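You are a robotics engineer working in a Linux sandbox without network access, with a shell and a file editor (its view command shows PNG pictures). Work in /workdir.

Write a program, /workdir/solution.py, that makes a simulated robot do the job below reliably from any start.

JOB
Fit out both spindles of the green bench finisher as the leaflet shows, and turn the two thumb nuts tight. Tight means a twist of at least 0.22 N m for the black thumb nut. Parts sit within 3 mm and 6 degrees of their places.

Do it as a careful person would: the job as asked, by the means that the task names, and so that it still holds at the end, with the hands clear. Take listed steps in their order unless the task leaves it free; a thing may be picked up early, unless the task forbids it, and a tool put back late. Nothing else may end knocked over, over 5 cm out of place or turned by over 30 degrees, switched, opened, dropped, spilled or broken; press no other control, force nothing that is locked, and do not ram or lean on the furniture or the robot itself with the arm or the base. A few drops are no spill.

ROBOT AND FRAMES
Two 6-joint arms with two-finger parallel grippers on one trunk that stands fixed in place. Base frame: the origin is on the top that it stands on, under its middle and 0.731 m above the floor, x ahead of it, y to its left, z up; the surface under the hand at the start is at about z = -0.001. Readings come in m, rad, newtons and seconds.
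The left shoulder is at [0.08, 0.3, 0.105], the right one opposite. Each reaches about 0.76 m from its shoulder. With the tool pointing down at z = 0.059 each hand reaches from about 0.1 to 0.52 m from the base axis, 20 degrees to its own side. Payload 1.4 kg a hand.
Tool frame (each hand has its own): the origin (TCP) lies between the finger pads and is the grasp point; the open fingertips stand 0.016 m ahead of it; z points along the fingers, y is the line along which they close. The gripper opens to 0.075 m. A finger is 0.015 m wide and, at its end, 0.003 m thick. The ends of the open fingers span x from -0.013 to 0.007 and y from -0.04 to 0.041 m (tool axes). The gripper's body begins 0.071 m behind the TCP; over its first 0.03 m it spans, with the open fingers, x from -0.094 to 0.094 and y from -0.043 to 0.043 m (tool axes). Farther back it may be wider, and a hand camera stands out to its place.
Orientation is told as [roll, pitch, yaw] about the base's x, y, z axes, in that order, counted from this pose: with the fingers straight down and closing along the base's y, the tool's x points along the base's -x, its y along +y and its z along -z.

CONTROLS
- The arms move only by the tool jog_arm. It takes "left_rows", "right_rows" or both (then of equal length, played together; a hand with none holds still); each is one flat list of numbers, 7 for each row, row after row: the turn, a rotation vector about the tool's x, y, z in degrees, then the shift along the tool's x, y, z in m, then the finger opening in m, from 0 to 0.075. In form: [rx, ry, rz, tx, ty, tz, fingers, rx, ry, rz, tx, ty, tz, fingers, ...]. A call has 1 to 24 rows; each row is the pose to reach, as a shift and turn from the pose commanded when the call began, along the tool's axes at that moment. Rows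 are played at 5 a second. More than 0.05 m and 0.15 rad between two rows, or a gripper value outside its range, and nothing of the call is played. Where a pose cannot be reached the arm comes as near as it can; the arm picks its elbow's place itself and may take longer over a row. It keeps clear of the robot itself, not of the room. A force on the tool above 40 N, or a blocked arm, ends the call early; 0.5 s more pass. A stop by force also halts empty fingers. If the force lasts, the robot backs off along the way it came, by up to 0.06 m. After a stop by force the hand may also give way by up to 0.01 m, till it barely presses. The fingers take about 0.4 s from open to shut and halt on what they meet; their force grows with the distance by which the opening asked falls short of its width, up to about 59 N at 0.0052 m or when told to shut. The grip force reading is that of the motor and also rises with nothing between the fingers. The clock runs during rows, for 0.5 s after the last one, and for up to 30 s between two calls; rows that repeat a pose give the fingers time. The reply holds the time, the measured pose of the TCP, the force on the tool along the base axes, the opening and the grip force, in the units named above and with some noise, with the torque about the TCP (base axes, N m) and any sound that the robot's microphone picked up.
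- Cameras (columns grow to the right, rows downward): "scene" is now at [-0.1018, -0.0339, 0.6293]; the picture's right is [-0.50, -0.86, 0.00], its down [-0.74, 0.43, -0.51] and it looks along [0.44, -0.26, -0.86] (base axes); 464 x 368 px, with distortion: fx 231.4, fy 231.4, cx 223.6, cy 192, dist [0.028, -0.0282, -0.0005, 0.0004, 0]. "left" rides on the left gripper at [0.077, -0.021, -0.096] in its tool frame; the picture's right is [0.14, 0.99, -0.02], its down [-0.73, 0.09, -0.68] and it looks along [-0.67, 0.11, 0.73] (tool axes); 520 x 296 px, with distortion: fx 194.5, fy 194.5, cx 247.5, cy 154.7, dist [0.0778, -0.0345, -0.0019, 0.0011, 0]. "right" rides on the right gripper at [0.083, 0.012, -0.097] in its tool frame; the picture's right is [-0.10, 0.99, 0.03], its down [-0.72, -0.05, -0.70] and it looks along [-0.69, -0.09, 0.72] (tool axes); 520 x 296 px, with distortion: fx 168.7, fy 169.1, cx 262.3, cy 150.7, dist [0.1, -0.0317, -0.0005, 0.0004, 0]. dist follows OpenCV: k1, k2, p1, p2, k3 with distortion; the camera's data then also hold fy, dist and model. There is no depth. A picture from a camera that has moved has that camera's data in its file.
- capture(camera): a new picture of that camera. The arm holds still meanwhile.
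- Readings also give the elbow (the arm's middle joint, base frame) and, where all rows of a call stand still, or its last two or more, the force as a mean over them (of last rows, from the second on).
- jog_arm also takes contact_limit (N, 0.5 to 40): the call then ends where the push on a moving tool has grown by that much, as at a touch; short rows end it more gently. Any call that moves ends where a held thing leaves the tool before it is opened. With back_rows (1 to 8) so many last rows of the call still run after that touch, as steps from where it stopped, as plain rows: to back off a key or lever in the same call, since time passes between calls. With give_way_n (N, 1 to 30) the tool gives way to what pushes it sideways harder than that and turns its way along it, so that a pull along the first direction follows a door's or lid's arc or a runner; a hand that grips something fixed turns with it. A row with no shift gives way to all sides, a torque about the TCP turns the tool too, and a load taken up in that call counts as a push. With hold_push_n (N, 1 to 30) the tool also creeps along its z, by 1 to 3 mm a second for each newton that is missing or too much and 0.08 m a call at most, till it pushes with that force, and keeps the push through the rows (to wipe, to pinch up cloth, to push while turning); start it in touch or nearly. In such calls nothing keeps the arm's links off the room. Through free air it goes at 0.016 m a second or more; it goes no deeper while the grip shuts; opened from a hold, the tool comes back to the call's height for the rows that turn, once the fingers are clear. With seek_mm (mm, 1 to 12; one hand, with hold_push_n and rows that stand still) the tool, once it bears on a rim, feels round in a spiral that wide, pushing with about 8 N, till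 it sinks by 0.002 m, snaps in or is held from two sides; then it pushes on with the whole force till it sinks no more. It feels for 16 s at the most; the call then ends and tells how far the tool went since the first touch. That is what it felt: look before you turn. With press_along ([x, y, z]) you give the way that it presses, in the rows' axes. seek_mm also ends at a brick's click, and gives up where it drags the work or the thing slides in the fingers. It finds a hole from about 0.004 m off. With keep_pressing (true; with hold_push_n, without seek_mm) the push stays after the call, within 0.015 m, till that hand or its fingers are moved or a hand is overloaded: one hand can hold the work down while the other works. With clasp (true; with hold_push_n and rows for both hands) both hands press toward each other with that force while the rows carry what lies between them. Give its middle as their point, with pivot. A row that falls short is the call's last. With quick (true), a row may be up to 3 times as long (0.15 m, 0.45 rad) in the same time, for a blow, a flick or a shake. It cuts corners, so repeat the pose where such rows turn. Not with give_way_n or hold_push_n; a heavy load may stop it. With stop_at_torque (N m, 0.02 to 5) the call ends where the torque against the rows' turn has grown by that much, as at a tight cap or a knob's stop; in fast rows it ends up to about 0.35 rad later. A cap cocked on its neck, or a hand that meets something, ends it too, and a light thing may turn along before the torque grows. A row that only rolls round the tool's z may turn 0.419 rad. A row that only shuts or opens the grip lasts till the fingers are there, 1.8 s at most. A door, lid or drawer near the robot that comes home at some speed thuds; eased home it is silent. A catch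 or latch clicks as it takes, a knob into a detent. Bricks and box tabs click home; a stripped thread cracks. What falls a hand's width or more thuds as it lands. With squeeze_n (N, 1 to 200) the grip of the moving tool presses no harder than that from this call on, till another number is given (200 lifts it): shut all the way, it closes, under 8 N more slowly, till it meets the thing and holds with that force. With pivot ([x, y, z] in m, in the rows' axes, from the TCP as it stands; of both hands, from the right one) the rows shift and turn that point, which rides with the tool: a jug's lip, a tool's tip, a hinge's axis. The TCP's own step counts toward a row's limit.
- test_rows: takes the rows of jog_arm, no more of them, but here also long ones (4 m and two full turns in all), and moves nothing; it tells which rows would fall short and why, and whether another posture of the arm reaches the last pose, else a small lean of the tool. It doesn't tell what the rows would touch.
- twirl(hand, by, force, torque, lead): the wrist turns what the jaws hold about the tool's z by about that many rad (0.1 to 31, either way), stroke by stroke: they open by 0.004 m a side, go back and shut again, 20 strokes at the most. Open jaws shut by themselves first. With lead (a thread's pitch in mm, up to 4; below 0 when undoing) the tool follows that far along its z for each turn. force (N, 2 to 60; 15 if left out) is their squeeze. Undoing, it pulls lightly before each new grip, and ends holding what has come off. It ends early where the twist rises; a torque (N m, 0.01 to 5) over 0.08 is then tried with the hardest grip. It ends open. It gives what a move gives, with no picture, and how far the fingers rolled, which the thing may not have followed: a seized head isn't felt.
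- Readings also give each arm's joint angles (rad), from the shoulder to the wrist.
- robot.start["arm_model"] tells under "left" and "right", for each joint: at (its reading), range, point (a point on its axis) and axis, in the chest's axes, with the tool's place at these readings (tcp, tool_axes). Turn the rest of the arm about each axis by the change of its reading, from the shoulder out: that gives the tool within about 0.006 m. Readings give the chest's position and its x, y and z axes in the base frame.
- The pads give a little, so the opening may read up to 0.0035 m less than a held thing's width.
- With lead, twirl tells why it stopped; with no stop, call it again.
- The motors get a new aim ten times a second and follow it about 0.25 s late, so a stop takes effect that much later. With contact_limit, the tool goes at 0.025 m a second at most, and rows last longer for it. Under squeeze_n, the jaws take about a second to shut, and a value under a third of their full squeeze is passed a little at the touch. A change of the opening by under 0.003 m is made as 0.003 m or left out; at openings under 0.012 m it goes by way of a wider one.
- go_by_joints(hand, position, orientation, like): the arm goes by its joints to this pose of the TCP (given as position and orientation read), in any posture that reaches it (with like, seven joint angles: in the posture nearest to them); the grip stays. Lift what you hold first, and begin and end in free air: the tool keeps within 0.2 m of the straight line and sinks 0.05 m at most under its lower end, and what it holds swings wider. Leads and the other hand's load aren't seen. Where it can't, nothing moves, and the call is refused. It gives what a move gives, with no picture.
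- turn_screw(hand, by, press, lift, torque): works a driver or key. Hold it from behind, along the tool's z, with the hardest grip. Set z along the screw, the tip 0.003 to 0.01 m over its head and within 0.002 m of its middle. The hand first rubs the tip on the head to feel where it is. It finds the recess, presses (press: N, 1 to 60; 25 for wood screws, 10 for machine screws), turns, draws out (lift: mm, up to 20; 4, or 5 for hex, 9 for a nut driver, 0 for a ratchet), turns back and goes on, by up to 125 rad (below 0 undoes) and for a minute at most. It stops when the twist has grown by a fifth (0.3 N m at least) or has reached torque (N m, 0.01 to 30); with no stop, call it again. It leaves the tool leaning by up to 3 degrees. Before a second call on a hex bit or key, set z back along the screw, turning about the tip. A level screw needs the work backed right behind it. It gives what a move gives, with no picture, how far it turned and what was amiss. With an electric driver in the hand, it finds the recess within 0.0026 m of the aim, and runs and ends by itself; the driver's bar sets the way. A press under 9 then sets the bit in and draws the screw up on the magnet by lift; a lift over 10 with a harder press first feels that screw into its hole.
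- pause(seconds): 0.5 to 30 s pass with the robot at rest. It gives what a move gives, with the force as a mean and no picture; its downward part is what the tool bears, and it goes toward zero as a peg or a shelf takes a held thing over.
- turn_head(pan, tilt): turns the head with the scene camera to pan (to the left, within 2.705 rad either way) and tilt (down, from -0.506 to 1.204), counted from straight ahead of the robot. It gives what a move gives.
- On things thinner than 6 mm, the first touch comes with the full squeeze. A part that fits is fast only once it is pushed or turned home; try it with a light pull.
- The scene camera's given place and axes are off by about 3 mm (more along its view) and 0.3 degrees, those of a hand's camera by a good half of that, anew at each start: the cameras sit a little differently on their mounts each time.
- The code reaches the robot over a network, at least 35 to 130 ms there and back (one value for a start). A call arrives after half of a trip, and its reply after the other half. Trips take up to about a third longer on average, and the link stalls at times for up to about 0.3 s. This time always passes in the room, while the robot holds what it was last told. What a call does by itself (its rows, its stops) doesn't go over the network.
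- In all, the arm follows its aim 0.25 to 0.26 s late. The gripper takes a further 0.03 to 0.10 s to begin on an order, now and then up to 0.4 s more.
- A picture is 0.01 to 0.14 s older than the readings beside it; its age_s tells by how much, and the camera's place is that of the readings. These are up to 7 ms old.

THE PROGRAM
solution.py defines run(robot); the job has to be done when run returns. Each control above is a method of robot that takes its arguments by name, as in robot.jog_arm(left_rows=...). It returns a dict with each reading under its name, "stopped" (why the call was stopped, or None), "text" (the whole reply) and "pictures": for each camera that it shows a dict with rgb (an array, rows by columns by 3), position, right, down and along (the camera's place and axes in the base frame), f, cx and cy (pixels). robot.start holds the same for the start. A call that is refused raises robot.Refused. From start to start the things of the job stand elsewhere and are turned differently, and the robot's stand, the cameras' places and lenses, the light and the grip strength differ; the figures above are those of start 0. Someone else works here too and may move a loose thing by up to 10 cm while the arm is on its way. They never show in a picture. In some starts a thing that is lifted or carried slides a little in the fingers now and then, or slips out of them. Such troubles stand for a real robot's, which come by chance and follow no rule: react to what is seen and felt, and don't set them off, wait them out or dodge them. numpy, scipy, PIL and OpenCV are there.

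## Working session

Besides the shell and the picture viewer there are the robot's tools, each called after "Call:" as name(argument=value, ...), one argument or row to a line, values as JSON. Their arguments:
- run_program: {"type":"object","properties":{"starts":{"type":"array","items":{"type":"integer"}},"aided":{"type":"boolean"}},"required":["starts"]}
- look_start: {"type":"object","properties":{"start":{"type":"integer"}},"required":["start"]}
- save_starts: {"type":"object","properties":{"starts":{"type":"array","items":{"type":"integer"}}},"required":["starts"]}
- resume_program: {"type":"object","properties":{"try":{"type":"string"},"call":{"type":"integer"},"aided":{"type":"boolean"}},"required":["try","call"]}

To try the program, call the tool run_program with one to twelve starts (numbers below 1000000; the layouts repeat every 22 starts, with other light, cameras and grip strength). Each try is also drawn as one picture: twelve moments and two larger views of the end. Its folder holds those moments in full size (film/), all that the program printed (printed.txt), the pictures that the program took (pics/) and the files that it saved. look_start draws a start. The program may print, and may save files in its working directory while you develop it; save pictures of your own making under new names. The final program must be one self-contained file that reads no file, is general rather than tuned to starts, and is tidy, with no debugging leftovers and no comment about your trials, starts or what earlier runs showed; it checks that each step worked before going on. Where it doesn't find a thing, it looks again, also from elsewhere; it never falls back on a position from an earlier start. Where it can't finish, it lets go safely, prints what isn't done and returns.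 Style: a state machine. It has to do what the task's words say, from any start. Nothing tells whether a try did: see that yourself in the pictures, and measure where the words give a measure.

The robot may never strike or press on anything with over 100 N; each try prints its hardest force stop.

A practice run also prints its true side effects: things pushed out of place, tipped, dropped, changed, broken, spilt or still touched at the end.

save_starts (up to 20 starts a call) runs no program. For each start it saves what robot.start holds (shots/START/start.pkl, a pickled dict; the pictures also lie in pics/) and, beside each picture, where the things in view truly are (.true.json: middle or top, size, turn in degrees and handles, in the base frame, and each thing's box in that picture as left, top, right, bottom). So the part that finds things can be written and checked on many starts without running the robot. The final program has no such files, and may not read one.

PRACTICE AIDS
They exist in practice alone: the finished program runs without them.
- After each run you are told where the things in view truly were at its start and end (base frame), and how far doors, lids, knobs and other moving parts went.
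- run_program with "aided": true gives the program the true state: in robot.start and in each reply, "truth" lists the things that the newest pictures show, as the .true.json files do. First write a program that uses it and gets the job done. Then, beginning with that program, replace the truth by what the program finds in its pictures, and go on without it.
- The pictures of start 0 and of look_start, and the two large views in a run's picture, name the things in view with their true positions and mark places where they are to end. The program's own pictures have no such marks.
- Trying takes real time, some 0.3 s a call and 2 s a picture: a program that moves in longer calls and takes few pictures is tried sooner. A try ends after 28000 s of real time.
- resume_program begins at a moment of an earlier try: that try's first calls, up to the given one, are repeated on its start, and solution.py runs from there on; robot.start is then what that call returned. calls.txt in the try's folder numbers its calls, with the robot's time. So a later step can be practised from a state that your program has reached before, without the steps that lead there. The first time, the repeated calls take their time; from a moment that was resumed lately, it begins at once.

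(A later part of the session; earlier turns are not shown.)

```bash
cd /workdir; cat src/e_job.py
```

```text
# ---------------------------------------------------------------- planning grasps

APPROACH = np.array([0.0, 0.012, 0.025, 0.04, 0.055, 0.07])
ALL_LEANS = np.arange(-0.65, 0.91, 0.05)


class Grasp(namedtuple("Grasp", "merit room arm part lean turn way opening direct", defaults=[False])):
    """`way` points from the part to where the hand comes from; `room` is the least gap to other things on that way.

    A `direct` grasp takes the part to its spindle, any other to a better place on the table.
    """

    def offsets(self, distances):
        """Shifts along the way; from under a toppling part the fingers first draw back level."""
        level = np.minimum(distances, 0.025 if self.part.bank else 0.0)
        return np.multiply.outer(distances, self.way) - np.multiply.outer(level, self.way * UP)


def pinch(lean):
    """The point between the fingertips, in tool axes, through which a held part's axis runs."""
    return np.multiply.outer(lean, [0.006, 0.0, 0.0]) + [0.0005, 0.0, 0.012]


def pinch_depth(kind, scale):
    """How far under a part's top the fingertips hold it."""
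    return min(kind.wall * scale - 0.0058, 0.5 * kind.wall * scale)


class Strategist:
    """Decides which part to take, how to hold it, and where to leave it on the way."""

    def __init__(self, bench, arms, planner):
        self.bench, self.arms, self.planner = bench, arms, planner
        self.fitter = arms["right"]
        self.tried = []

    def grasp_path(self, grasp, top, distances):
        """Joint angles at these distances along the grasp's way from a part whose top lies at `top`."""
        point = top - UP * pinch_depth(grasp.part.kind, self.bench.scale)
        return grasp.arm.reach(pinch(grasp.lean), point + grasp.offsets(distances), grasp.turn)

    def plan_grasp(self, arm, part, leans, obstacles=None, roll=0.0):
        """The best grasp of a part with one of these leans, with the wrist rolled near to `roll` if there is a choice."""
        obstacles = obstacles or self.planner.obstacles(arm, [part])
        heading, lean, slant = lattice(part.headings, leans, [0, 1]).reshape(-1, 3).T
        turn, top = attitude(heading, lean, part.bank), self.bench.top(part)
        way = np.where(slant[:, None] + part.bank, -turn[..., 2], UP)
        opening = min(WIDE, 2 * part.kind.grip * self.bench.scale + 0.013)
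        q = self.grasp_path(Grasp(0, 0, arm, part, lean, turn, way, opening), top, APPROACH)
        cost = 0.0004 * (np.abs(q[0, :, 4]) + np.abs(q[0, :, 5] - roll)) + 0.006 * np.abs(lean - lean.clip(-0.4, 0.5))
        for tried in self.tried:
            if tried.part is part and tried.arm is arm:
                cost += 0.006 * np.exp(-np.sum((turn - tried.turn) ** 2, axis=(1, 2)) / 0.3)
        easy = (arm.chain.slack(q) > 0.05) & (q[..., ELBOW] > 0.2) & (part.bank * q[..., SHOULDER] > -0.4)
        good = np.flatnonzero(easy.all(axis=0) & (lean > slant - 0.7))
        if not len(good):
            return Grasp(-1.0, -1.0, arm, part, *[None] * 4)
        room = self.planner.clearance(arm, q[0, good], obstacles, opening)
        good = good[np.argsort(cost[good] - np.minimum(room, 0.02))[:60]]
        room = self.planner.clearance(arm, q[:, good].reshape(-1, 6), obstacles, opening).reshape(len(q), -1)
        least = room.min(axis=0)
        merit = np.minimum(least, 0.008) + 0.2 * np.minimum(least, 0.02) + 0.05 * room.mean(axis=0) - cost[good]
        best = good[merit.argmax()]
        return Grasp(merit.max(), least[merit.argmax()], arm, part, lean[best], turn[best], way[best], opening)

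    def plan_shift(self, part, depth=2):
        """The grasp with which to move a part to a better place, or first another part that is in its way."""
        grasp = self.plan_grasp(self.fitter, part, ALL_LEANS)
        if grasp.room < 0.005 or grasp.lean > 0.72:
            grasp = max(grasp, self.plan_grasp(self.arms["left"], part, ALL_LEANS), key=lambda g: g.merit)
        if grasp.room > 0.005 or not depth:
            return grasp
        arm, bench, planner = grasp.arm, self.bench, self.planner
        free = self.plan_grasp(arm, part, ALL_LEANS, planner.obstacles(arm, [part, *bench.parts]))
        if free.room < grasp.room + 0.001:
            return grasp
        path = self.grasp_path(free, bench.top(part), APPROACH)
        blocker = min((other for other in bench.loose() if other is not part), key=lambda other: planner.clearance(
            arm, path, bench.shape(other.kind, bench.top(other)), free.opening).min())
        return max(grasp, self.plan_shift(blocker, depth - 1), key=lambda g: g.merit)

    def plan_fetch(self, parts, side):
        """The grasp that takes one of these like parts straight to a spindle, or else a shift that prepares for it."""
        lean, roll = self.carrying_pose(parts[0].kind, side)
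        grasp = max((self.plan_grasp(self.fitter, part, [lean], roll=roll) for part in parts), key=lambda g: g.merit)
        if grasp.room > 0.005 and grasp.merit > 0.002:
            return grasp._replace(direct=True)
        return max(map(self.plan_shift, parts), key=lambda g: g.merit)

    def hemmed_in(self):
        """The parts behind the finisher that are harder to get at once the spindles are full."""
        bench, arm, found = self.bench, self.fitter, []
        now = self.planner.obstacles(arm, bench.parts)
        later = now + [post for side in (0, 1) for post in bench.stack(side, [k for k, s in STEPS if s == side])]
        for part in bench.loose():
            if part.pose[0] > bench.finisher.pose[0]:
                room = self.plan_grasp(arm, part, ALL_LEANS[::2], later).room
                if room < 0.006 and self.plan_grasp(arm, part, ALL_LEANS[::2], now).room > room + 0.001:
                    found.append(part)
        return found

    def free_spot(self, arm, held):
        """The grasp with which this arm can leave its load where the fitting arm can take it for a spindle."""
        bench, on_rim = self.bench, isinstance(held, Fallen)
        kind = held.flat if on_rim else held.kind
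        places = lattice(np.arange(0.12, 0.46, 0.015), np.arange(-0.62, 0.16, 0.015), [bench.table]).reshape(-1, 3)
        room = np.min([obstacle.distance(places) for obstacle in self.planner.obstacles(self.fitter)], axis=0) - kind.radius
        room = np.minimum(room, bench.rack.distance(places) - 0.09)
        merit = np.minimum(room, 0.05) - 0.02 * norm(places - arm.pose()[0], axis=1)
        merit -= 0.3 * np.maximum(np.abs(norm((places - self.fitter.chain.base)[:, :2], axis=1) - 0.3) - 0.1, 0)
        carrying = min(self.carrying_pose(kind, side)[0] for side in {side for wanted, side in STEPS if wanted == kind})
        spots = []
        for place in places[np.argsort(-merit + (room < 0.012))[:60:3]]:
            left = held.left_at(place)
            grasp = self.plan_grasp(arm, left, [arm.load.lean if left.lean is None else left.lean])
            later = self.plan_grasp(self.fitter, Part(place, kind), [carrying])
            spots.append((min(grasp.room - 0.01 * on_rim, later.room - 0.004), grasp))
            if spots[-1][0] > 0.006:
                break
        grasp = max(spots, key=lambda spot: spot[0])[1]
        if grasp.room < -0.005:
            raise Trouble(f"there is no free place for the {kind.name}")
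        return grasp

    def work_heights(self, kind, side):
        """The highest, middle and lowest height of the fingertips over the spindle's tip while they put a part on."""
        bench = self.bench
        below = kind.height * bench.scale - pinch_depth(kind, bench.scale)
        return np.linspace(HOVER + below, max(bench.seat(side)[2] - bench.spindle(side)[2] + below, -0.12), 3)

    def spindle_turn(self, kind, side, lean):
        """The tool's best axes for putting a part on a spindle, their margin, and the wrist's roll."""
        arm, planner = self.fitter, self.planner
        turns = attitude(np.arange(0, 2 * np.pi, 0.05), lean)
        q = arm.reach(pinch(lean), self.bench.spindle(side) + UP * self.work_heights(kind, side)[:, None, None], turns)
        slack = arm.chain.slack(q).min(axis=0)
        good = slack >= min(slack.max(), 0.03)
        room = planner.clearance(arm, q[:, good].reshape(-1, 6), planner.obstacles(arm, but_side=side), WIDE)
        margin = np.minimum(8 * room.reshape(3, -1).min(axis=0), slack[good])
        return turns[good][margin.argmax()], margin.max(), q[0, good][margin.argmax(), 5]

    def carrying_pose(self, kind, side):
        """The least backward lean at which the wrist can lift a part over a spindle, and the wrist's roll there."""
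        for lean in np.arange(-0.38, -0.66, -0.03):
            _, margin, roll = self.spindle_turn(kind, side, lean)
            if margin > 0.06:
                break
        return lean, roll


# ---------------------------------------------------------------- the job

# Views for the survey, in the terms of Chain.posture, with the azimuth counted from the finisher's.
TOURS = {"right": ((-0.5, 0.22, 0.25, -2.5, -0.65), (0.2, 0.21, 0.24, -2.5, -0.65), (0.9, 0.25, 0.25, -2.4, -0.6),
                   (0.65, 0.42, 0.25, -2.2, -0.6), (0.15, 0.41, 0.265, -2.2, -0.65), (-0.25, 0.41, 0.265, -2.2, -0.65),
                   (0.0, 0.2, 0.22, 0.0, 0.35), (0.7, 0.3, 0.15, 1.2, 0.1), (0.6, 0.42, 0.25, 2.2, -0.6),
                   (-0.1, 0.4, 0.265, 2.2, -0.65), (-0.55, 0.41, 0.25, 2.2, -0.6), (-0.7, 0.24, 0.2, 2.3, -0.5)),
         "left": ((-0.1, 0.3, 0.25, 2.3, -0.6), (0.2, 0.4, 0.25, 2.2, -0.6), (0.1, 0.36, 0.17, 0.0, 0.2),
                  (-0.1, 0.36, 0.25, -2.3, -0.6), (0.35, 0.42, 0.25, -2.2, -0.6))}

SEARCHED = lattice(np.arange(0.02, 0.69, 0.025), np.arange(-0.74, 0.3, 0.025), [0.01]).reshape(-1, 3)

HOVER = 0.014
NUT_LEAN, NUT_PITCH = 0.55, 0.002
TIGHT = 0.42  # N m beyond the joints' friction: nearly twice what is asked, as the reading is rough


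class Job:
    """The state machine: each state is a method that returns the next state, or None at the end."""

    def __init__(self, robot):
        self.robot = robot
        self.arms = {hand: Arm(robot, hand) for hand in ("right", "left")}
        self.arm = self.arms["right"]
        self.bench = Bench({"scene": Mast(), **{hand: arm.rig for hand, arm in self.arms.items()}})
        self.planner = Planner(self.bench, self.arms)
        self.strategist = Strategist(self.bench, self.arms, self.planner)
        self.grasp = self.turn = self.tip = self.viewpoint = self.slack_nut = self.doubtful_spindle = None
        self.to_shift, self.leads, self.way_out, self.spindle_errors = [], [], [], defaultdict(list)
        self.felt_on = self.nut_started = False
        self.suspicion = np.full(len(SEARCHED), 0.01)
        self.nut_height = 0.012
        self.searches = self.troubles = self.picks = 0

    def run(self):
        state = self.prepare
        while state:
            try:
                state = state()
            except (Trouble, ValueError, self.robot.Refused) as trouble:
                state = self.react(state, trouble)

    @property
    def steps_left(self):
        return [(kind, side) for k, (kind, side) in enumerate(STEPS)
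                if sum(other == side for _, other in STEPS[:k]) >= len(self.bench.stacks[side])]

    @property
    def missing(self):
        return Counter(kind for kind, _ in self.steps_left) - Counter(part.kind for part in self.bench.loose())

    # -------- looking round

    def look(self, camera, opening=None):
        view = View(camera, self.robot.capture(camera=camera)["pictures"][camera])
        view.state = self.bench.rigs[camera].state(view, self.arm.sense)
        self.bench.place(view)
        for arm in self.arms.values():
            position, turn = arm.pose()
            for cloud in gripper_clouds(opening or arm.width):
                view.cover(position + cloud @ turn.T)
            if camera == "scene":
                joints = arm.chain.skeleton(arm.q)[0]
                for ends in zip(joints, joints[1:]):
                    view.cover(np.linspace(*ends, 8)[:, None] + 0.035 * lattice(*[[-1, 1]] * 3).reshape(-1, 3))
        return view

    def prepare(self):
        """Draws both hands back, clear of all that may stand on the table, and finds the finisher."""
        bench = self.bench
        for arm in self.arms.values():
            arm.lift(0.25)
            arm.follow(np.linspace(arm.q, arm.rest, 10))
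        for pan in (-0.45, -0.1, -0.8):
            self.robot.turn_head(pan=pan, tilt=0.95)
            bench.views.append(self.look("scene"))
            if bench.find_finisher():
                break
        else:
            raise Trouble("the finisher is not in sight")
        behind_arm = self.arm.chain.base[1] + 0.06 - bench.finisher.pose[1]
        if behind_arm > 0:
            for azimuth, height, lean in ((-1.3, 0.26, 0.5), (-1.45, 0.12, 0.0)):
                self.arm.follow(np.linspace(self.arm.q, self.arm.chain.posture([azimuth, 0.17, height, 0, lean, 0]), 10))
                bench.views.append(self.look("scene"))
            bench.find_finisher()
        for view in bench.views:
            bench.absorb(view)
        bench.find_surroundings()
        return self.survey

    def survey(self):
        """Looks at the bench from all round, which also tells the errors of the arm's readings."""
        arm, bench, planner = self.arm, self.bench, self.planner
        for azimuth, distance, *rest in TOURS[arm.hand]:
            options = arm.chain.posture([[0.8 * arm.azimuth(bench.finisher.pose) + azimuth + 0.06 * k,
                                          distance - 0.008 * k, *rest, 0] for k in range(7)])
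            good = (planner.clearance(arm, options, planner.obstacles(arm)) > 0.027) & (arm.chain.slack(options) > 0.03)
            if good.any():
                planner.travel(arm, options[good.argmax()])
                bench.absorb(self.look(arm.hand), doubt=0.07)
        if arm is self.strategist.fitter:
            bench.find_finisher()
            bench.find_surroundings()
            bench.review()
            bench.find_surroundings()
            self.to_shift = self.strategist.hemmed_in()
        arm.surveyed = True
        return self.choose

    def lose(self, place):
        """Lets the search for a missing part begin round the place where it was last."""
        self.suspicion = np.maximum(0.5 * self.suspicion, 0.01) + np.exp(-(norm((SEARCHED - place)[:, :2], axis=1) / 0.11) ** 2)
        self.searches = 0

    def write_off(self, part, reason):
        """Has a part looked for anew; returns the trouble to raise."""
        part.present = False
        self.lose(self.bench.top(part))
        return Trouble(f"the {part.kind.name} {reason}")

    def outlooks(self, points):
        """Free postures of the arm, its camera's place in each, and how well the points show from there (0 to 1)."""
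        arm, bench, planner = self.arm, self.bench, self.planner
        places = lattice(np.arange(-1.4, 1.5, 0.15), [0.2, 0.28, 0.36, 0.42, 0.48]).reshape(-1, 2)
< truncated lines 276-479 >
...lf.bench.parts.append(grasp.part)
        self.back_out()
        return self.choose

    # -------- putting a part on its spindle

    def inspect_load(self):
        """Measures where the held part lies in the hand, which holds it level."""
        arm, kind = self.arm, self.arm.load.kind
        view, (position, turn) = self.look(arm.hand), arm.pose()
        view.free[:] = 1
        top, score = find_close(view, arm.place_of(arm.load.top), kind, self.bench.scale, 0.02, np.arange(-0.01, 0.0061, 0.002))
        DEBUG("  load", score, arm.load.top * 1e3, (top - position) @ turn * 1e3, overlay(self, view, top, [(top, arm.load.kind.face * self.bench.scale)], arm.load.kind.name, 45, 2))
        if score < 0.3:
            return
        offset = top - arm.place_of(pinch(arm.load.lean)) - UP * pinch_depth(kind, self.bench.scale)
        if kind == NUT and offset[2] < -0.0045:
            self.grasp = self.grasp._replace(part=Inverted(NUT, top))
            raise Trouble("the thumb nut's knob is under its collar")
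        arm.load = arm.load._replace(top=(top - position) @ turn)
        if score > 0.45 and norm(offset[:2]) > 0.012:
            raise Trouble(f"the {kind.name} is far off the middle of the fingers")

    def mouth(self):
        """The lower end of the held part's hole, in tool axes."""
        load = self.arm.load
        return load.top - load.axis * load.kind.height * self.bench.scale

    def over_tip(self, heights):
        return self.arm.reach(self.mouth(), self.tip + np.multiply.outer(heights, UP), self.turn)

    def depth(self):
        return self.tip[2] - self.arm.place_of(self.mouth())[2]

    def lower(self, depth, pace):
        """Lowers the held part along the spindle; tells whether it followed."""
        self.arm.follow(self.over_tip(-np.r_[self.depth():depth:pace, depth]))
        self.check_grip()
        return self.depth() > depth - 0.007

    def held_sideways(self):
        """Wiggles the held part under a light push; tells whether the spindle keeps it from following to the sides."""
        arm, turn = self.arm, self.arm.pose()[1]
        places = arm.place_of(self.mouth())[None]
        for way in [*spokes(3), 0 * UP]:
            middle = np.array([*places[0, :2], places[:, 2].min() - 0.001])
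            arm.follow(arm.reach(self.mouth(), middle + np.outer([0.004, 0.008], way), turn))
            places = np.vstack([places, arm.place_of(self.mouth())])
        DEBUG("   sideways", norm((places - places[0])[1:, :2], axis=1) * 1e3, (places - places[0])[1:, 2] * 1e3, TRUE(self, NUT))
        return norm((places - places[0])[:, :2], axis=1).max() < 0.004

    def carry(self):
        arm, (kind, side) = self.arm, self.steps_left[0]
        self.turn, _, roll = self.strategist.spindle_turn(kind, side, arm.load.lean)
        errors = self.spindle_errors[side, roll > 0][-3:]
        self.tip = self.bench.spindle(side) + np.sum(errors, axis=0) / (len(errors) + 0.5)
        self.viewpoint, self.felt_on = self.over_tip(HOVER), False
        self.planner.travel(arm, self.viewpoint)
        self.check_grip()
        return self.thread

    def thread(self):
        """Dips the part onto the spindle's tip, each time where the hole most likely is, until it goes on."""
        arm, (kind, side) = self.arm, self.steps_left[0]
        places = self.tip + lattice(*[np.arange(-0.009, 0.0091, 0.0002)] * 2, [0.0])
        odds = (1 + (norm(places - self.tip, axis=2) / 0.0025) ** 2) ** -2.5
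        touches = []
        for attempt in range(20):
            if attempt % 4 == 0:
                self.inspect_load()
            target = places.reshape(-1, 3)[ndimage.gaussian_filter(odds, 3).argmax()].copy()
            target[2] = np.median(touches[-5:] or target[2])
            arm.settle(self.over_tip(0.007 + max(target[2] - self.tip[2], 0)))
            arm.take_aim(self.mouth(), target)
            self.tip = np.array([*arm.place_of(self.mouth(), arm.landing(self.mouth(), target[2]))[:2], self.tip[2]])
            self.way_out = self.over_tip(np.r_[-0.16:HOVER:0.015, HOVER])
            arm.dip(self.mouth(), target[2] - 0.008)
            self.check_grip()
            reached = arm.place_of(self.mouth())
            DEBUG("   try", *((p - self.bench.spindle(side)) * 1e3 for p in (target, self.tip, reached)), (arm.aim - arm.q)[1] * 1e3, TRUE(self, kind))
            if reached[2] < target[2] - 0.0035 and (self.held_sideways() if kind == NUT else self.lower(0.019, 0.003)):
                self.felt_on = True
                return self.slide_down
            for missed in (self.tip, reached):
                odds *= 1 - 0.65 * np.exp(-(norm((places - missed)[..., :2], axis=2) / 0.0011) ** 4)
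            touches.append(reached[2])
            self.back_out()
            self.tip[:2] = target[:2]
        self.doubtful_spindle = side
        raise Trouble(f"the {kind.name} does not go onto its spindle")

    def slide_down(self):
        """Takes the part down to its seat. Where it binds, the hand tilts it this way and that, or lets it slide alone."""
        kind, side = self.steps_left[0]
        deepest = self.depth() + 0.005 if kind == NUT else np.ptp(self.strategist.work_heights(kind, side)) - HOVER
        tilts = [Rotation.from_rotvec(way * 0.07 * unit(self.turn[:, axis] * [1, 1, 0])).as_matrix() @ self.turn
                 for axis in (1, 0) for way in (1, -1)]
        while tilts:
            depth = min(deepest, self.depth() + 0.03)
            if not self.lower(depth, 0.005 if depth < 0.05 else 0.01) and self.depth() < depth - 0.012:
                DEBUG("   stuck", depth * 1e3, self.depth() * 1e3, TRUE(self, kind))
                self.turn = tilts.pop(0)
            elif depth == deepest:
                break
        else:
            self.doubtful_spindle = side
        self.let_go()
        self.back_out()
        return self.verify

    def verify(self):
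        """Looks down the spindle. The part's colour has to show there, and its outline too unless it was felt to go on."""
        bench, (kind, side) = self.bench, self.steps_left[0]
        self.planner.travel(self.arm, self.viewpoint)
        view = self.look(self.arm.hand)
        bench.note_table_tone(view)
        top = bench.spindle(side) + UP * 0.011 if kind == NUT else bench.seat(side) + UP * kind.height * bench.scale
        seen, score = find_close(view, top, kind, bench.scale, 0.006, [0.0])
        tones = [face_tone(view, seen, kind, bench.scale, share) for share in (0.3, 0.5)]
        misfit = max(min(tone_misfit(face + [shade, 0, 0], kind.top) for shade in (0, 0.25)) for face in tones)
        DEBUG("   on", score, misfit, (seen - top) * 1e3, keep('on', view, side, list(bench.stacks[side]), self.tip, top, bench.scale))
        if misfit > 4.3 or not self.felt_on and (misfit > 3 or score < 0.33):
            self.lose(top)
            raise Trouble(f"the {kind.name} is not on its spindle")
        if score > 0.45:
            self.spindle_errors[side, self.viewpoint[5] > 0].append(seen - top)
        bench.stacks[side].append(kind)
        if kind == NUT:
            self.slack_nut, self.nut_height, self.nut_started = side, 0.012, False
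        return self.choose

    def feel_spindle(self):
        """Feels whether the last part has caught on the step under the spindle's thread; if so, it is taken off again."""
        arm, bench, side = self.arm, self.bench, self.doubtful_spindle
        self.doubtful_spindle = None
        if not bench.stacks[side] or bench.seat(side)[2] > bench.spindle(side, THREAD + 0.003)[2]:
            return self.choose
        kind = bench.stacks[side][-1]
        lean, depth = self.strategist.carrying_pose(kind, side)[0], pinch_depth(kind, bench.scale)
        turn = self.strategist.spindle_turn(kind, side, lean)[0]
        tops = np.linspace(bench.spindle(side, THREAD + kind.height), bench.spindle(side, TIP + kind.height) + UP * HOVER, 6)
        path = arm.reach(pinch(lean), tops - UP * depth, turn)
        self.planner.travel(arm, path[-1], 2 * kind.grip * bench.scale + 0.016)
        self.way_out = path
        arm.follow(path[::-1])
        arm.settle(path[0])
        arm.grip(0.0, squeeze_n=kind.squeeze)
        arm.load = Load(kind, pinch(lean) + depth * UP @ turn, UP @ turn)
        DEBUG("   feel", kind.name, arm.width * 1e3, TRUE(self, kind))
        if self.holds():
            bench.stacks[side].pop()
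            self.doubtful_spindle = side
            raise Trouble(f"the {kind.name} has caught on its spindle")
        self.let_go()
        self.back_out()
        return self.choose

    # -------- turning a nut tight

    def at_nut(self, headings, heights=0.0):
        """Joint angles with the fingertips round the slack nut's knob, the hand turned about the spindle."""
        arm, bench = self.arm, self.bench
        knob = bench.seat(self.slack_nut) + UP * (self.nut_height - NUT.height * bench.scale)
        return arm.reach(pinch(NUT_LEAN), knob + np.multiply.outer(heights, UP), attitude(arm.azimuth(knob) + headings, NUT_LEAN))

    def widest_stroke(self):
        """The headings, in the order of a tightening stroke, through which the hand can turn about the nut."""
        arm, planner, headings = self.arm, self.planner, np.linspace(1.2, -1.2, 19)
        q = self.at_nut(headings)
        room = planner.clearance(arm, q, planner.obstacles(arm, but_side=self.slack_nut), 0.05)
        runs, count = ndimage.label((arm.chain.slack(q) > 0.07) & (room > 0.008))
        if not count:
            raise Trouble("no room to turn the thumb nut")
        return headings[runs == 1 + np.bincount(runs)[1:].argmax()]

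    def grip_nut(self, squeeze):
        """Shuts the fingers on the nut's knob; if they meet the wider flange under it, the next grip is set higher."""
        self.arm.grip(0.0, squeeze_n=squeeze)
        excess = self.arm.width - 2 * NUT.grip * self.bench.scale
        if abs(excess) > 0.0055:
            if excess < -0.015 and not self.nut_started:
                self.lose(self.bench.spindle(self.slack_nut))
                self.bench.stacks[self.slack_nut].pop()
                self.slack_nut = None
            raise Trouble("the thumb nut is not between the fingers")
        self.nut_started = True
        if excess > 0.001:
            self.nut_height = min(self.nut_height + 0.002, 0.018)

    def run_nut_down(self):
        """Turns the nut stroke by stroke, in a grip that slips long before the thread could strip, till it is seated."""
        arm, stroke = self.arm, self.widest_stroke()
        opening, middle = 2 * NUT.grip * self.bench.scale + 0.014, np.median(stroke)
        self.planner.travel(arm, self.at_nut(middle, 0.04), opening)
        self.way_out = self.at_nut(middle, [0.01, 0.025, 0.04])
        arm.follow([*self.at_nut(middle, [0.03, 0.02, 0.01]), *self.at_nut(stroke[stroke >= middle][::-1])])
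        twists = []
        for _ in range(int(75 / np.ptp(stroke))):
            arm.settle(self.at_nut(stroke[0]), 0.003)
            self.grip_nut(18)
            path = self.at_nut(stroke, (stroke - stroke[0]) * NUT_PITCH / (2 * np.pi))
            aims, width = arm.leading(path), arm.width
            stopped = arm.play(aims[:3]) or arm.play(aims[2:], stop_at_torque=0.2) or arm.width < width - 0.003
            twists.append(arm.twist)
            DEBUG("   stroke", arm.twist * 100, arm.width * 1e3, TRUE(self, NUT), stopped or None)
            arm.grip(opening)
            if stopped or twists[-1] > min(np.median(twists) + 0.13, 0.35):
                arm.renew_aim()
                here = stroke[norm(path - arm.q, axis=1).argmin()]
                arm.follow(self.at_nut(np.linspace(here, min(middle + 0.5, stroke[0]), 12)))
                return self.tighten
            arm.follow(self.at_nut(stroke[::-1]))
        raise Trouble("the thumb nut does not come to its seat")

    def tighten(self):
        """Turns the seated nut on in small steps, in a hard grip, until the twist is well above what is asked."""
        arm, stroke = self.arm, self.widest_stroke()
        opening, heading = arm.opening, min(np.median(stroke) + 0.5, stroke[0])
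        idle = []
        for heading in heading - np.array([0.15, 0.2, 0.25]):
            arm.follow(self.at_nut(np.array([heading + 0.025, heading])))
            idle.append(arm.twist)
        self.grip_nut(50)
        lead, tight = arm.aim - self.at_nut(heading), False
        for heading in np.arange(heading - 0.035, max(heading - 0.9, stroke[-1]), -0.035):
            before = arm.twist
            arm.command([self.at_nut(heading) + lead] * 2)
            tight = (before + arm.twist) / 2 - np.mean(idle) > TIGHT
            DEBUG("   tighten", arm.twist * 100, np.mean(idle) * 100, TRUE(self, NUT))
            if tight:
                break
        arm.play([self.at_nut(heading + 0.04) + lead])
        arm.grip(opening)
        self.way_out = self.at_nut(heading, [0.01, 0.025, 0.04])
        if tight:
            self.slack_nut = None
        self.back_out()
        return self.choose

    # -------- the end, and what goes wrong

    def finish(self):
        self.planner.travel(self.arm, self.arm.rest, WIDE)
        print("Both spindles are fitted out and both thumb nuts are tight.")

    def react(self, state, trouble):
        print(f"Trouble in {state.__name__}: {trouble}")
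        self.troubles += 1
        if state == self.leave:
            return None
        if self.troubles > 30 or not self.bench.rack:
            return self.give_up(trouble)
        return self.recover_at_spindle if state in (self.thread, self.slide_down) else self.recover

    def recover(self):
        """Frees the hand, and lets the search begin where a part has left it."""
        arm = self.arm
        if arm.load:
            arm.grip(arm.opening)
            if not self.holds():
                self.lose(arm.pose()[0])
                self.let_go()
        elif arm.opening == 0:
            arm.grip(max(0.05, arm.width + 0.013))
        arm.renew_aim()
        self.back_out()
        return self.set_down if arm.load else self.choose if arm.surveyed else self.survey

    def recover_at_spindle(self):
        """A part that has left the hand over its spindle may have fallen onto it."""
        self.recover()
        return self.set_down if self.arm.load else self.verify

    def give_up(self, reason):
        undone = [f"the {kind.name} on the {SIDES[side]} spindle" for kind, side in self.steps_left]
        if self.slack_nut is not None:
            undone.insert(0, f"tightening the {SIDES[self.slack_nut]} thumb nut")
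        print(f"Stopped, as {reason}. Not done: {', '.join(undone) or 'drawing the hand back'}.")
        return self.leave

    def leave(self):
        """Lays down what the hand holds and draws it back."""
        if self.bench.rack:
            if self.recover() == self.set_down:
                self.set_down()
            self.planner.travel(self.arm, self.arm.rest)


def run(robot):
    Job(robot).run()
```

```bash
cd /workdir; sed -n 274,482p src/e_job.py
```

```text
        arm, bench, planner = self.arm, self.bench, self.planner
        places = lattice(np.arange(-1.4, 1.5, 0.15), [0.2, 0.28, 0.36, 0.42, 0.48]).reshape(-1, 2)
        options = arm.chain.posture([[*place, height, way * heading, lean, 0] for place in places for way in (-1, 1)
                                     for height, heading, lean in ((0.26, 2.2, -0.65), (0.16, 2.2, -0.4), (0.14, 1.4, -0.1))])
        options = options[arm.chain.slack(options) > 0.04]
        options = options[planner.clearance(arm, options, planner.obstacles(arm), WIDE) > 0.02]
        view, eyes, sights = self.look(arm.hand, WIDE), [], []
        for q in options:
            view.position, view.axes = arm.rig.camera(np.array([q, 0 * q]), arm.rig.errors)
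            rays = unit(view.position - points)
            lines = points + rays * np.arange(0, 0.2, 0.015)[:, None, None]
            hidden = np.min([box.distance(lines) for box in (bench.body(), bench.leaflet, bench.rack)], axis=(0, 1)) < 0.008
            sights.append(view.shows(points[:, None] + 0.025 * spokes(4)).all(axis=1) * ~hidden * rays[:, 2] ** 3)
            eyes.append(view.position)
        return options, np.array(eyes), np.array(sights)

    def look_from(self, q):
        """Takes in a picture from this posture, and returns it with all that is known covered.

        The longer a search has lasted, the more a faint sight of a missing part counts.
        """
        bench = self.bench
        self.planner.travel(self.arm, q)
        self.arm.grip(WIDE)
        view = self.look(self.arm.hand)
        for part in bench.absorb(view):
            if part.kind in self.missing:
                part.vote([(part.kind, bench.top(part), 0.07 * self.searches)])
        bench.mask(view, BODY[2])
        for kind, top, verdicts in bench.detect(view, BODY[2]):
            DEBUG("  on top?", kind.name, verdicts[kind][0], top * 1e3)
            if kind in self.missing and verdicts[kind][0] > 0.45 and all(norm(bench.top(p) - top) > 0.02 for p in bench.loose()):
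                bench.parts.append(Part(top, kind, BODY[2]))
        bench.mask(view)
        for part in bench.loose(belief=1.5):
            view.cover(bench.locate(part, spokes(16) * (part.kind.radius + 0.002) + UP * [[[0]], [[part.kind.height]]]))
        return view

    def find_fallen(self, view, kind, leads, area=True):
        """Looks for a part on its rim, away from all that is known and from where two of these leads came to nothing."""
        bench, floor = self.bench, PLAN + UP * self.bench.table
        taken = self.planner.obstacles(self.arm) + [Post(self.arm.chain.base, 0.07), Post(UP, 0.075)]
        free = np.min([obstacle.distance(floor) for obstacle in taken], axis=0) > 0.005
        free &= np.minimum(bench.rack.distance(floor), bench.leaflet.distance(floor + UP * 0.05)) > 0.025
        free &= sum(area_round(place, 0.015) for other, place in leads if other == kind) < 2
        return find_on_rim(view, area & free & (PLAN[..., 0] > 0.03) & (PLAN[..., 1] < 0.3), kind, bench.table, bench.scale)

    def search(self):
        """Looks from where the most is seen of the places at which a missing part may lie, or stand on its rim."""
        self.searches += 1
        if self.searches > 20:
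            return self.give_up(f"no {self.steps_left[0][0].name} is to be found")
        self.change_arm(self.strategist.fitter)
        bench = self.bench
        options, _, sights = self.outlooks(SEARCHED + np.outer(bench.body().distance(SEARCHED) < 0, UP * 0.065))
        best = np.argmax(sights @ self.suspicion)
        self.suspicion *= 1 - 0.95 * sights[best] ** 0.5
        view = self.look_from(options[best])
        bench.absorb(self.look("scene"))
        for kind in self.missing:
            score, place, _ = self.find_fallen(view, kind, self.leads)
            DEBUG("  rim?", kind.name, score, place * 1e3, np.degrees(_), keep('rim', view, kind, place, _, score, bench.table, bench.scale))
            if score > max(0.4 - 0.015 * self.searches, 0.27):
                self.leads.append((kind, place))
                return self.examine
        return self.choose

    def examine(self):
        """Looks from close above at what seemed to be a missing part on its rim."""
        kind, place = self.leads[-1]
        options, eyes, sights = self.outlooks(place[None])
        view = self.look_from(options[np.argmax((sights[:, 0] ** 2 + 0.01) / norm(eyes - place, axis=1))])
        score, place, yaw = self.find_fallen(view, kind, self.leads[:-1], area_round(place, 0.025))
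        DEBUG("  rim", kind.name, score, place * 1e3, np.degrees(yaw), keep('rimspot', view, kind, place, yaw, score, self.bench.table, self.bench.scale))
        if score > 0.3:
            part = Fallen(kind, place, yaw, score)
            if kind.grip == kind.radius and self.strategist.plan_shift(part).room < 0.001:
                part = Cornered(kind, place, score)
            self.bench.fallen.append(part)
        return self.choose

    def to_topple(self):
        """The missing parts that stand on their rims; a doubtful one counts only after a longer search."""
        bench = self.bench
        bench.fallen = sorted((p for p in bench.fallen if p.present and p.flat in self.missing), key=lambda p: -p.score)
        return [part for part in bench.fallen if part.score > 0.55 - 0.025 * self.searches]

    def choose(self):
        if self.slack_nut is not None:
            return self.run_nut_down
        if self.doubtful_spindle is not None:
            return self.feel_spindle
        if not self.steps_left:
            return self.finish
        kind, side = self.steps_left[0]
        parts = self.bench.loose(kind)[:sum(other == kind for other, _ in self.steps_left)]
        first = self.to_topple() + [part for part in self.bench.loose() if part in self.to_shift]
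        if not first and (not parts or self.searches < 3 and self.missing):
            return self.search
        self.grasp = self.strategist.plan_shift(first[0]) if first else self.strategist.plan_fetch(parts, side)
        DEBUG("plan", self.grasp.part.kind.name, self.grasp.part.pose[:2] * 1e3, self.grasp.arm.hand, self.grasp.lean, self.grasp.room * 1e3)
        if self.grasp.room < -0.01:
            raise self.write_off(self.grasp.part, "is out of reach")
        self.change_arm(self.grasp.arm)
        return self.pick if self.arm.surveyed else self.survey

    def change_arm(self, arm):
        if arm is not self.arm:
            self.planner.travel(self.arm, self.arm.rest)
            self.arm, arm.aim_known = arm, False

    # -------- picking up and setting down

    def spot(self, part):
        """Takes a picture and tells where the part's top lies as seen from here."""
        bench, view = self.bench, self.look(self.arm.hand)
        misses = part.misses
        if unit(view.position - bench.top(part))[2] > 0.65:
            bench.absorb(view)
        bench.mask(view, part.floor)
        top = bench.top(part)
        seen, score = find_close(view, top, part.kind, bench.scale, 0.02, [0.0])
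        DEBUG("  spot", score, (seen - top) * 1e3)
        if score > 0.65:
            part.misses = 0
        elif part.misses > misses or (
                score < 0.38 and find_on_rim(view, area_round(top, 0.025), part.kind, bench.table, bench.scale)[0] > 0.45):
            raise self.write_off(part, "does not lie where it seemed to")
        ray = unit(seen - view.position)
        return seen + ray * ((top - seen) @ ray) if score > 0.3 + 15 * norm(seen - top) else top

    def holds(self):
        kind = self.arm.load.kind
        return -0.004 < 2 * kind.grip * self.bench.scale - self.arm.width < kind.give

    def check_grip(self):
        if not self.holds():
            raise Trouble(f"the {self.arm.load.kind.name} is not in the fingers")

    def let_go(self):
        self.arm.grip(max(2 * self.arm.load.kind.grip * self.bench.scale, self.arm.width) + 0.013)
        self.arm.load = None

    def back_out(self):
        """Takes the hand out of a tight place by the way that was planned for it."""
        arm, way_out, self.way_out = self.arm, self.way_out, []
        rest = [q for q in way_out if arm.rig.pose(q)[0][2] > arm.pose()[0][2]]
        if rest:
            arm.follow(rest)

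    def pick(self):
        grasp, arm, part, kind = self.grasp, self.arm, self.grasp.part, self.grasp.part.kind

        def at(distances):
            return self.strategist.grasp_path(grasp, top, distances)

        self.picks += 1
        if self.picks > 60:
            return self.give_up("the parts keep getting away")
        top, on_rim = self.bench.top(part), isinstance(part, Fallen)
        self.strategist.tried.append(grasp)
        self.planner.travel(arm, at(APPROACH[-1]), min(WIDE, grasp.opening + 2 * max(grasp.room, 0)))
        top = top if on_rim else self.spot(part)
        room = self.planner.clearance(arm, at(APPROACH), self.planner.obstacles(arm, [part]), grasp.opening).min()
        if part.kind != kind or room < min(grasp.room, 0.005) - 0.007:
            return self.choose
        self.way_out, near = at(APPROACH), kind.wall + 0.01
        spare = np.clip(room - 0.0065, 0, 0.02 if on_rim else 0.008 if kind.grip == kind.radius else 0)
        arm.follow(at(np.linspace(APPROACH[-1], near, 5)), grasp.opening + spare)
        arm.settle(at(near))
        arm.follow(at(np.linspace(near, 0.0, 5)))
        if arm.pose()[0][2] > arm.rig.pose(at(0.0))[0][2] + 0.008:
            raise self.write_off(part, "is not free for the fingers")
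        arm.settle(at(0.0), tries=5 if on_rim else 2)
        arm.grip(0.0, squeeze_n=kind.squeeze)
        position, turn = arm.pose()
        arm.load = Load(kind, (top - position) @ turn * [1, 0, 1], unit(UP @ turn * [1, 0, 1]))
        DEBUG("  grip", arm.width * 1e3, 2 * kind.grip * self.bench.scale * 1e3, (position - arm.rig.pose(at(0.0))[0]) * 1e3)
        part.present = False
        self.check_grip()
        self.leads = []
        self.back_out()
        self.check_grip()
        return self.carry if grasp.direct else self.set_down

    def set_down(self):
        """Leaves the load at a free place. One that is held by its faces topples there, and is then looked for."""
        arm, load = self.arm, self.arm.load
        grasp = self.strategist.free_spot(arm, self.grasp.part)
        held = load.top - load.axis * pinch_depth(load.kind, self.bench.scale)
        place = self.bench.top(grasp.part) - UP * pinch_depth(grasp.part.kind, self.bench.scale)

        def at(distances):
            return arm.reach(held, place + grasp.offsets(distances), grasp.turn)

        self.planner.travel(arm, at(APPROACH[-1]))
        self.check_grip()
        self.way_out = at(APPROACH)
        arm.follow(at([0.055, 0.04, 0.028, 0.018, 0.01, 0.005, 0.001]))
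        arm.settle(at(0.001), tries=2)
        self.check_grip()
        self.let_go()
        if isinstance(grasp.part, Fallen):
            self.lose(place)
        else:
            self.bench.parts.append(grasp.part)
        self.back_out()
        return self.choose
```

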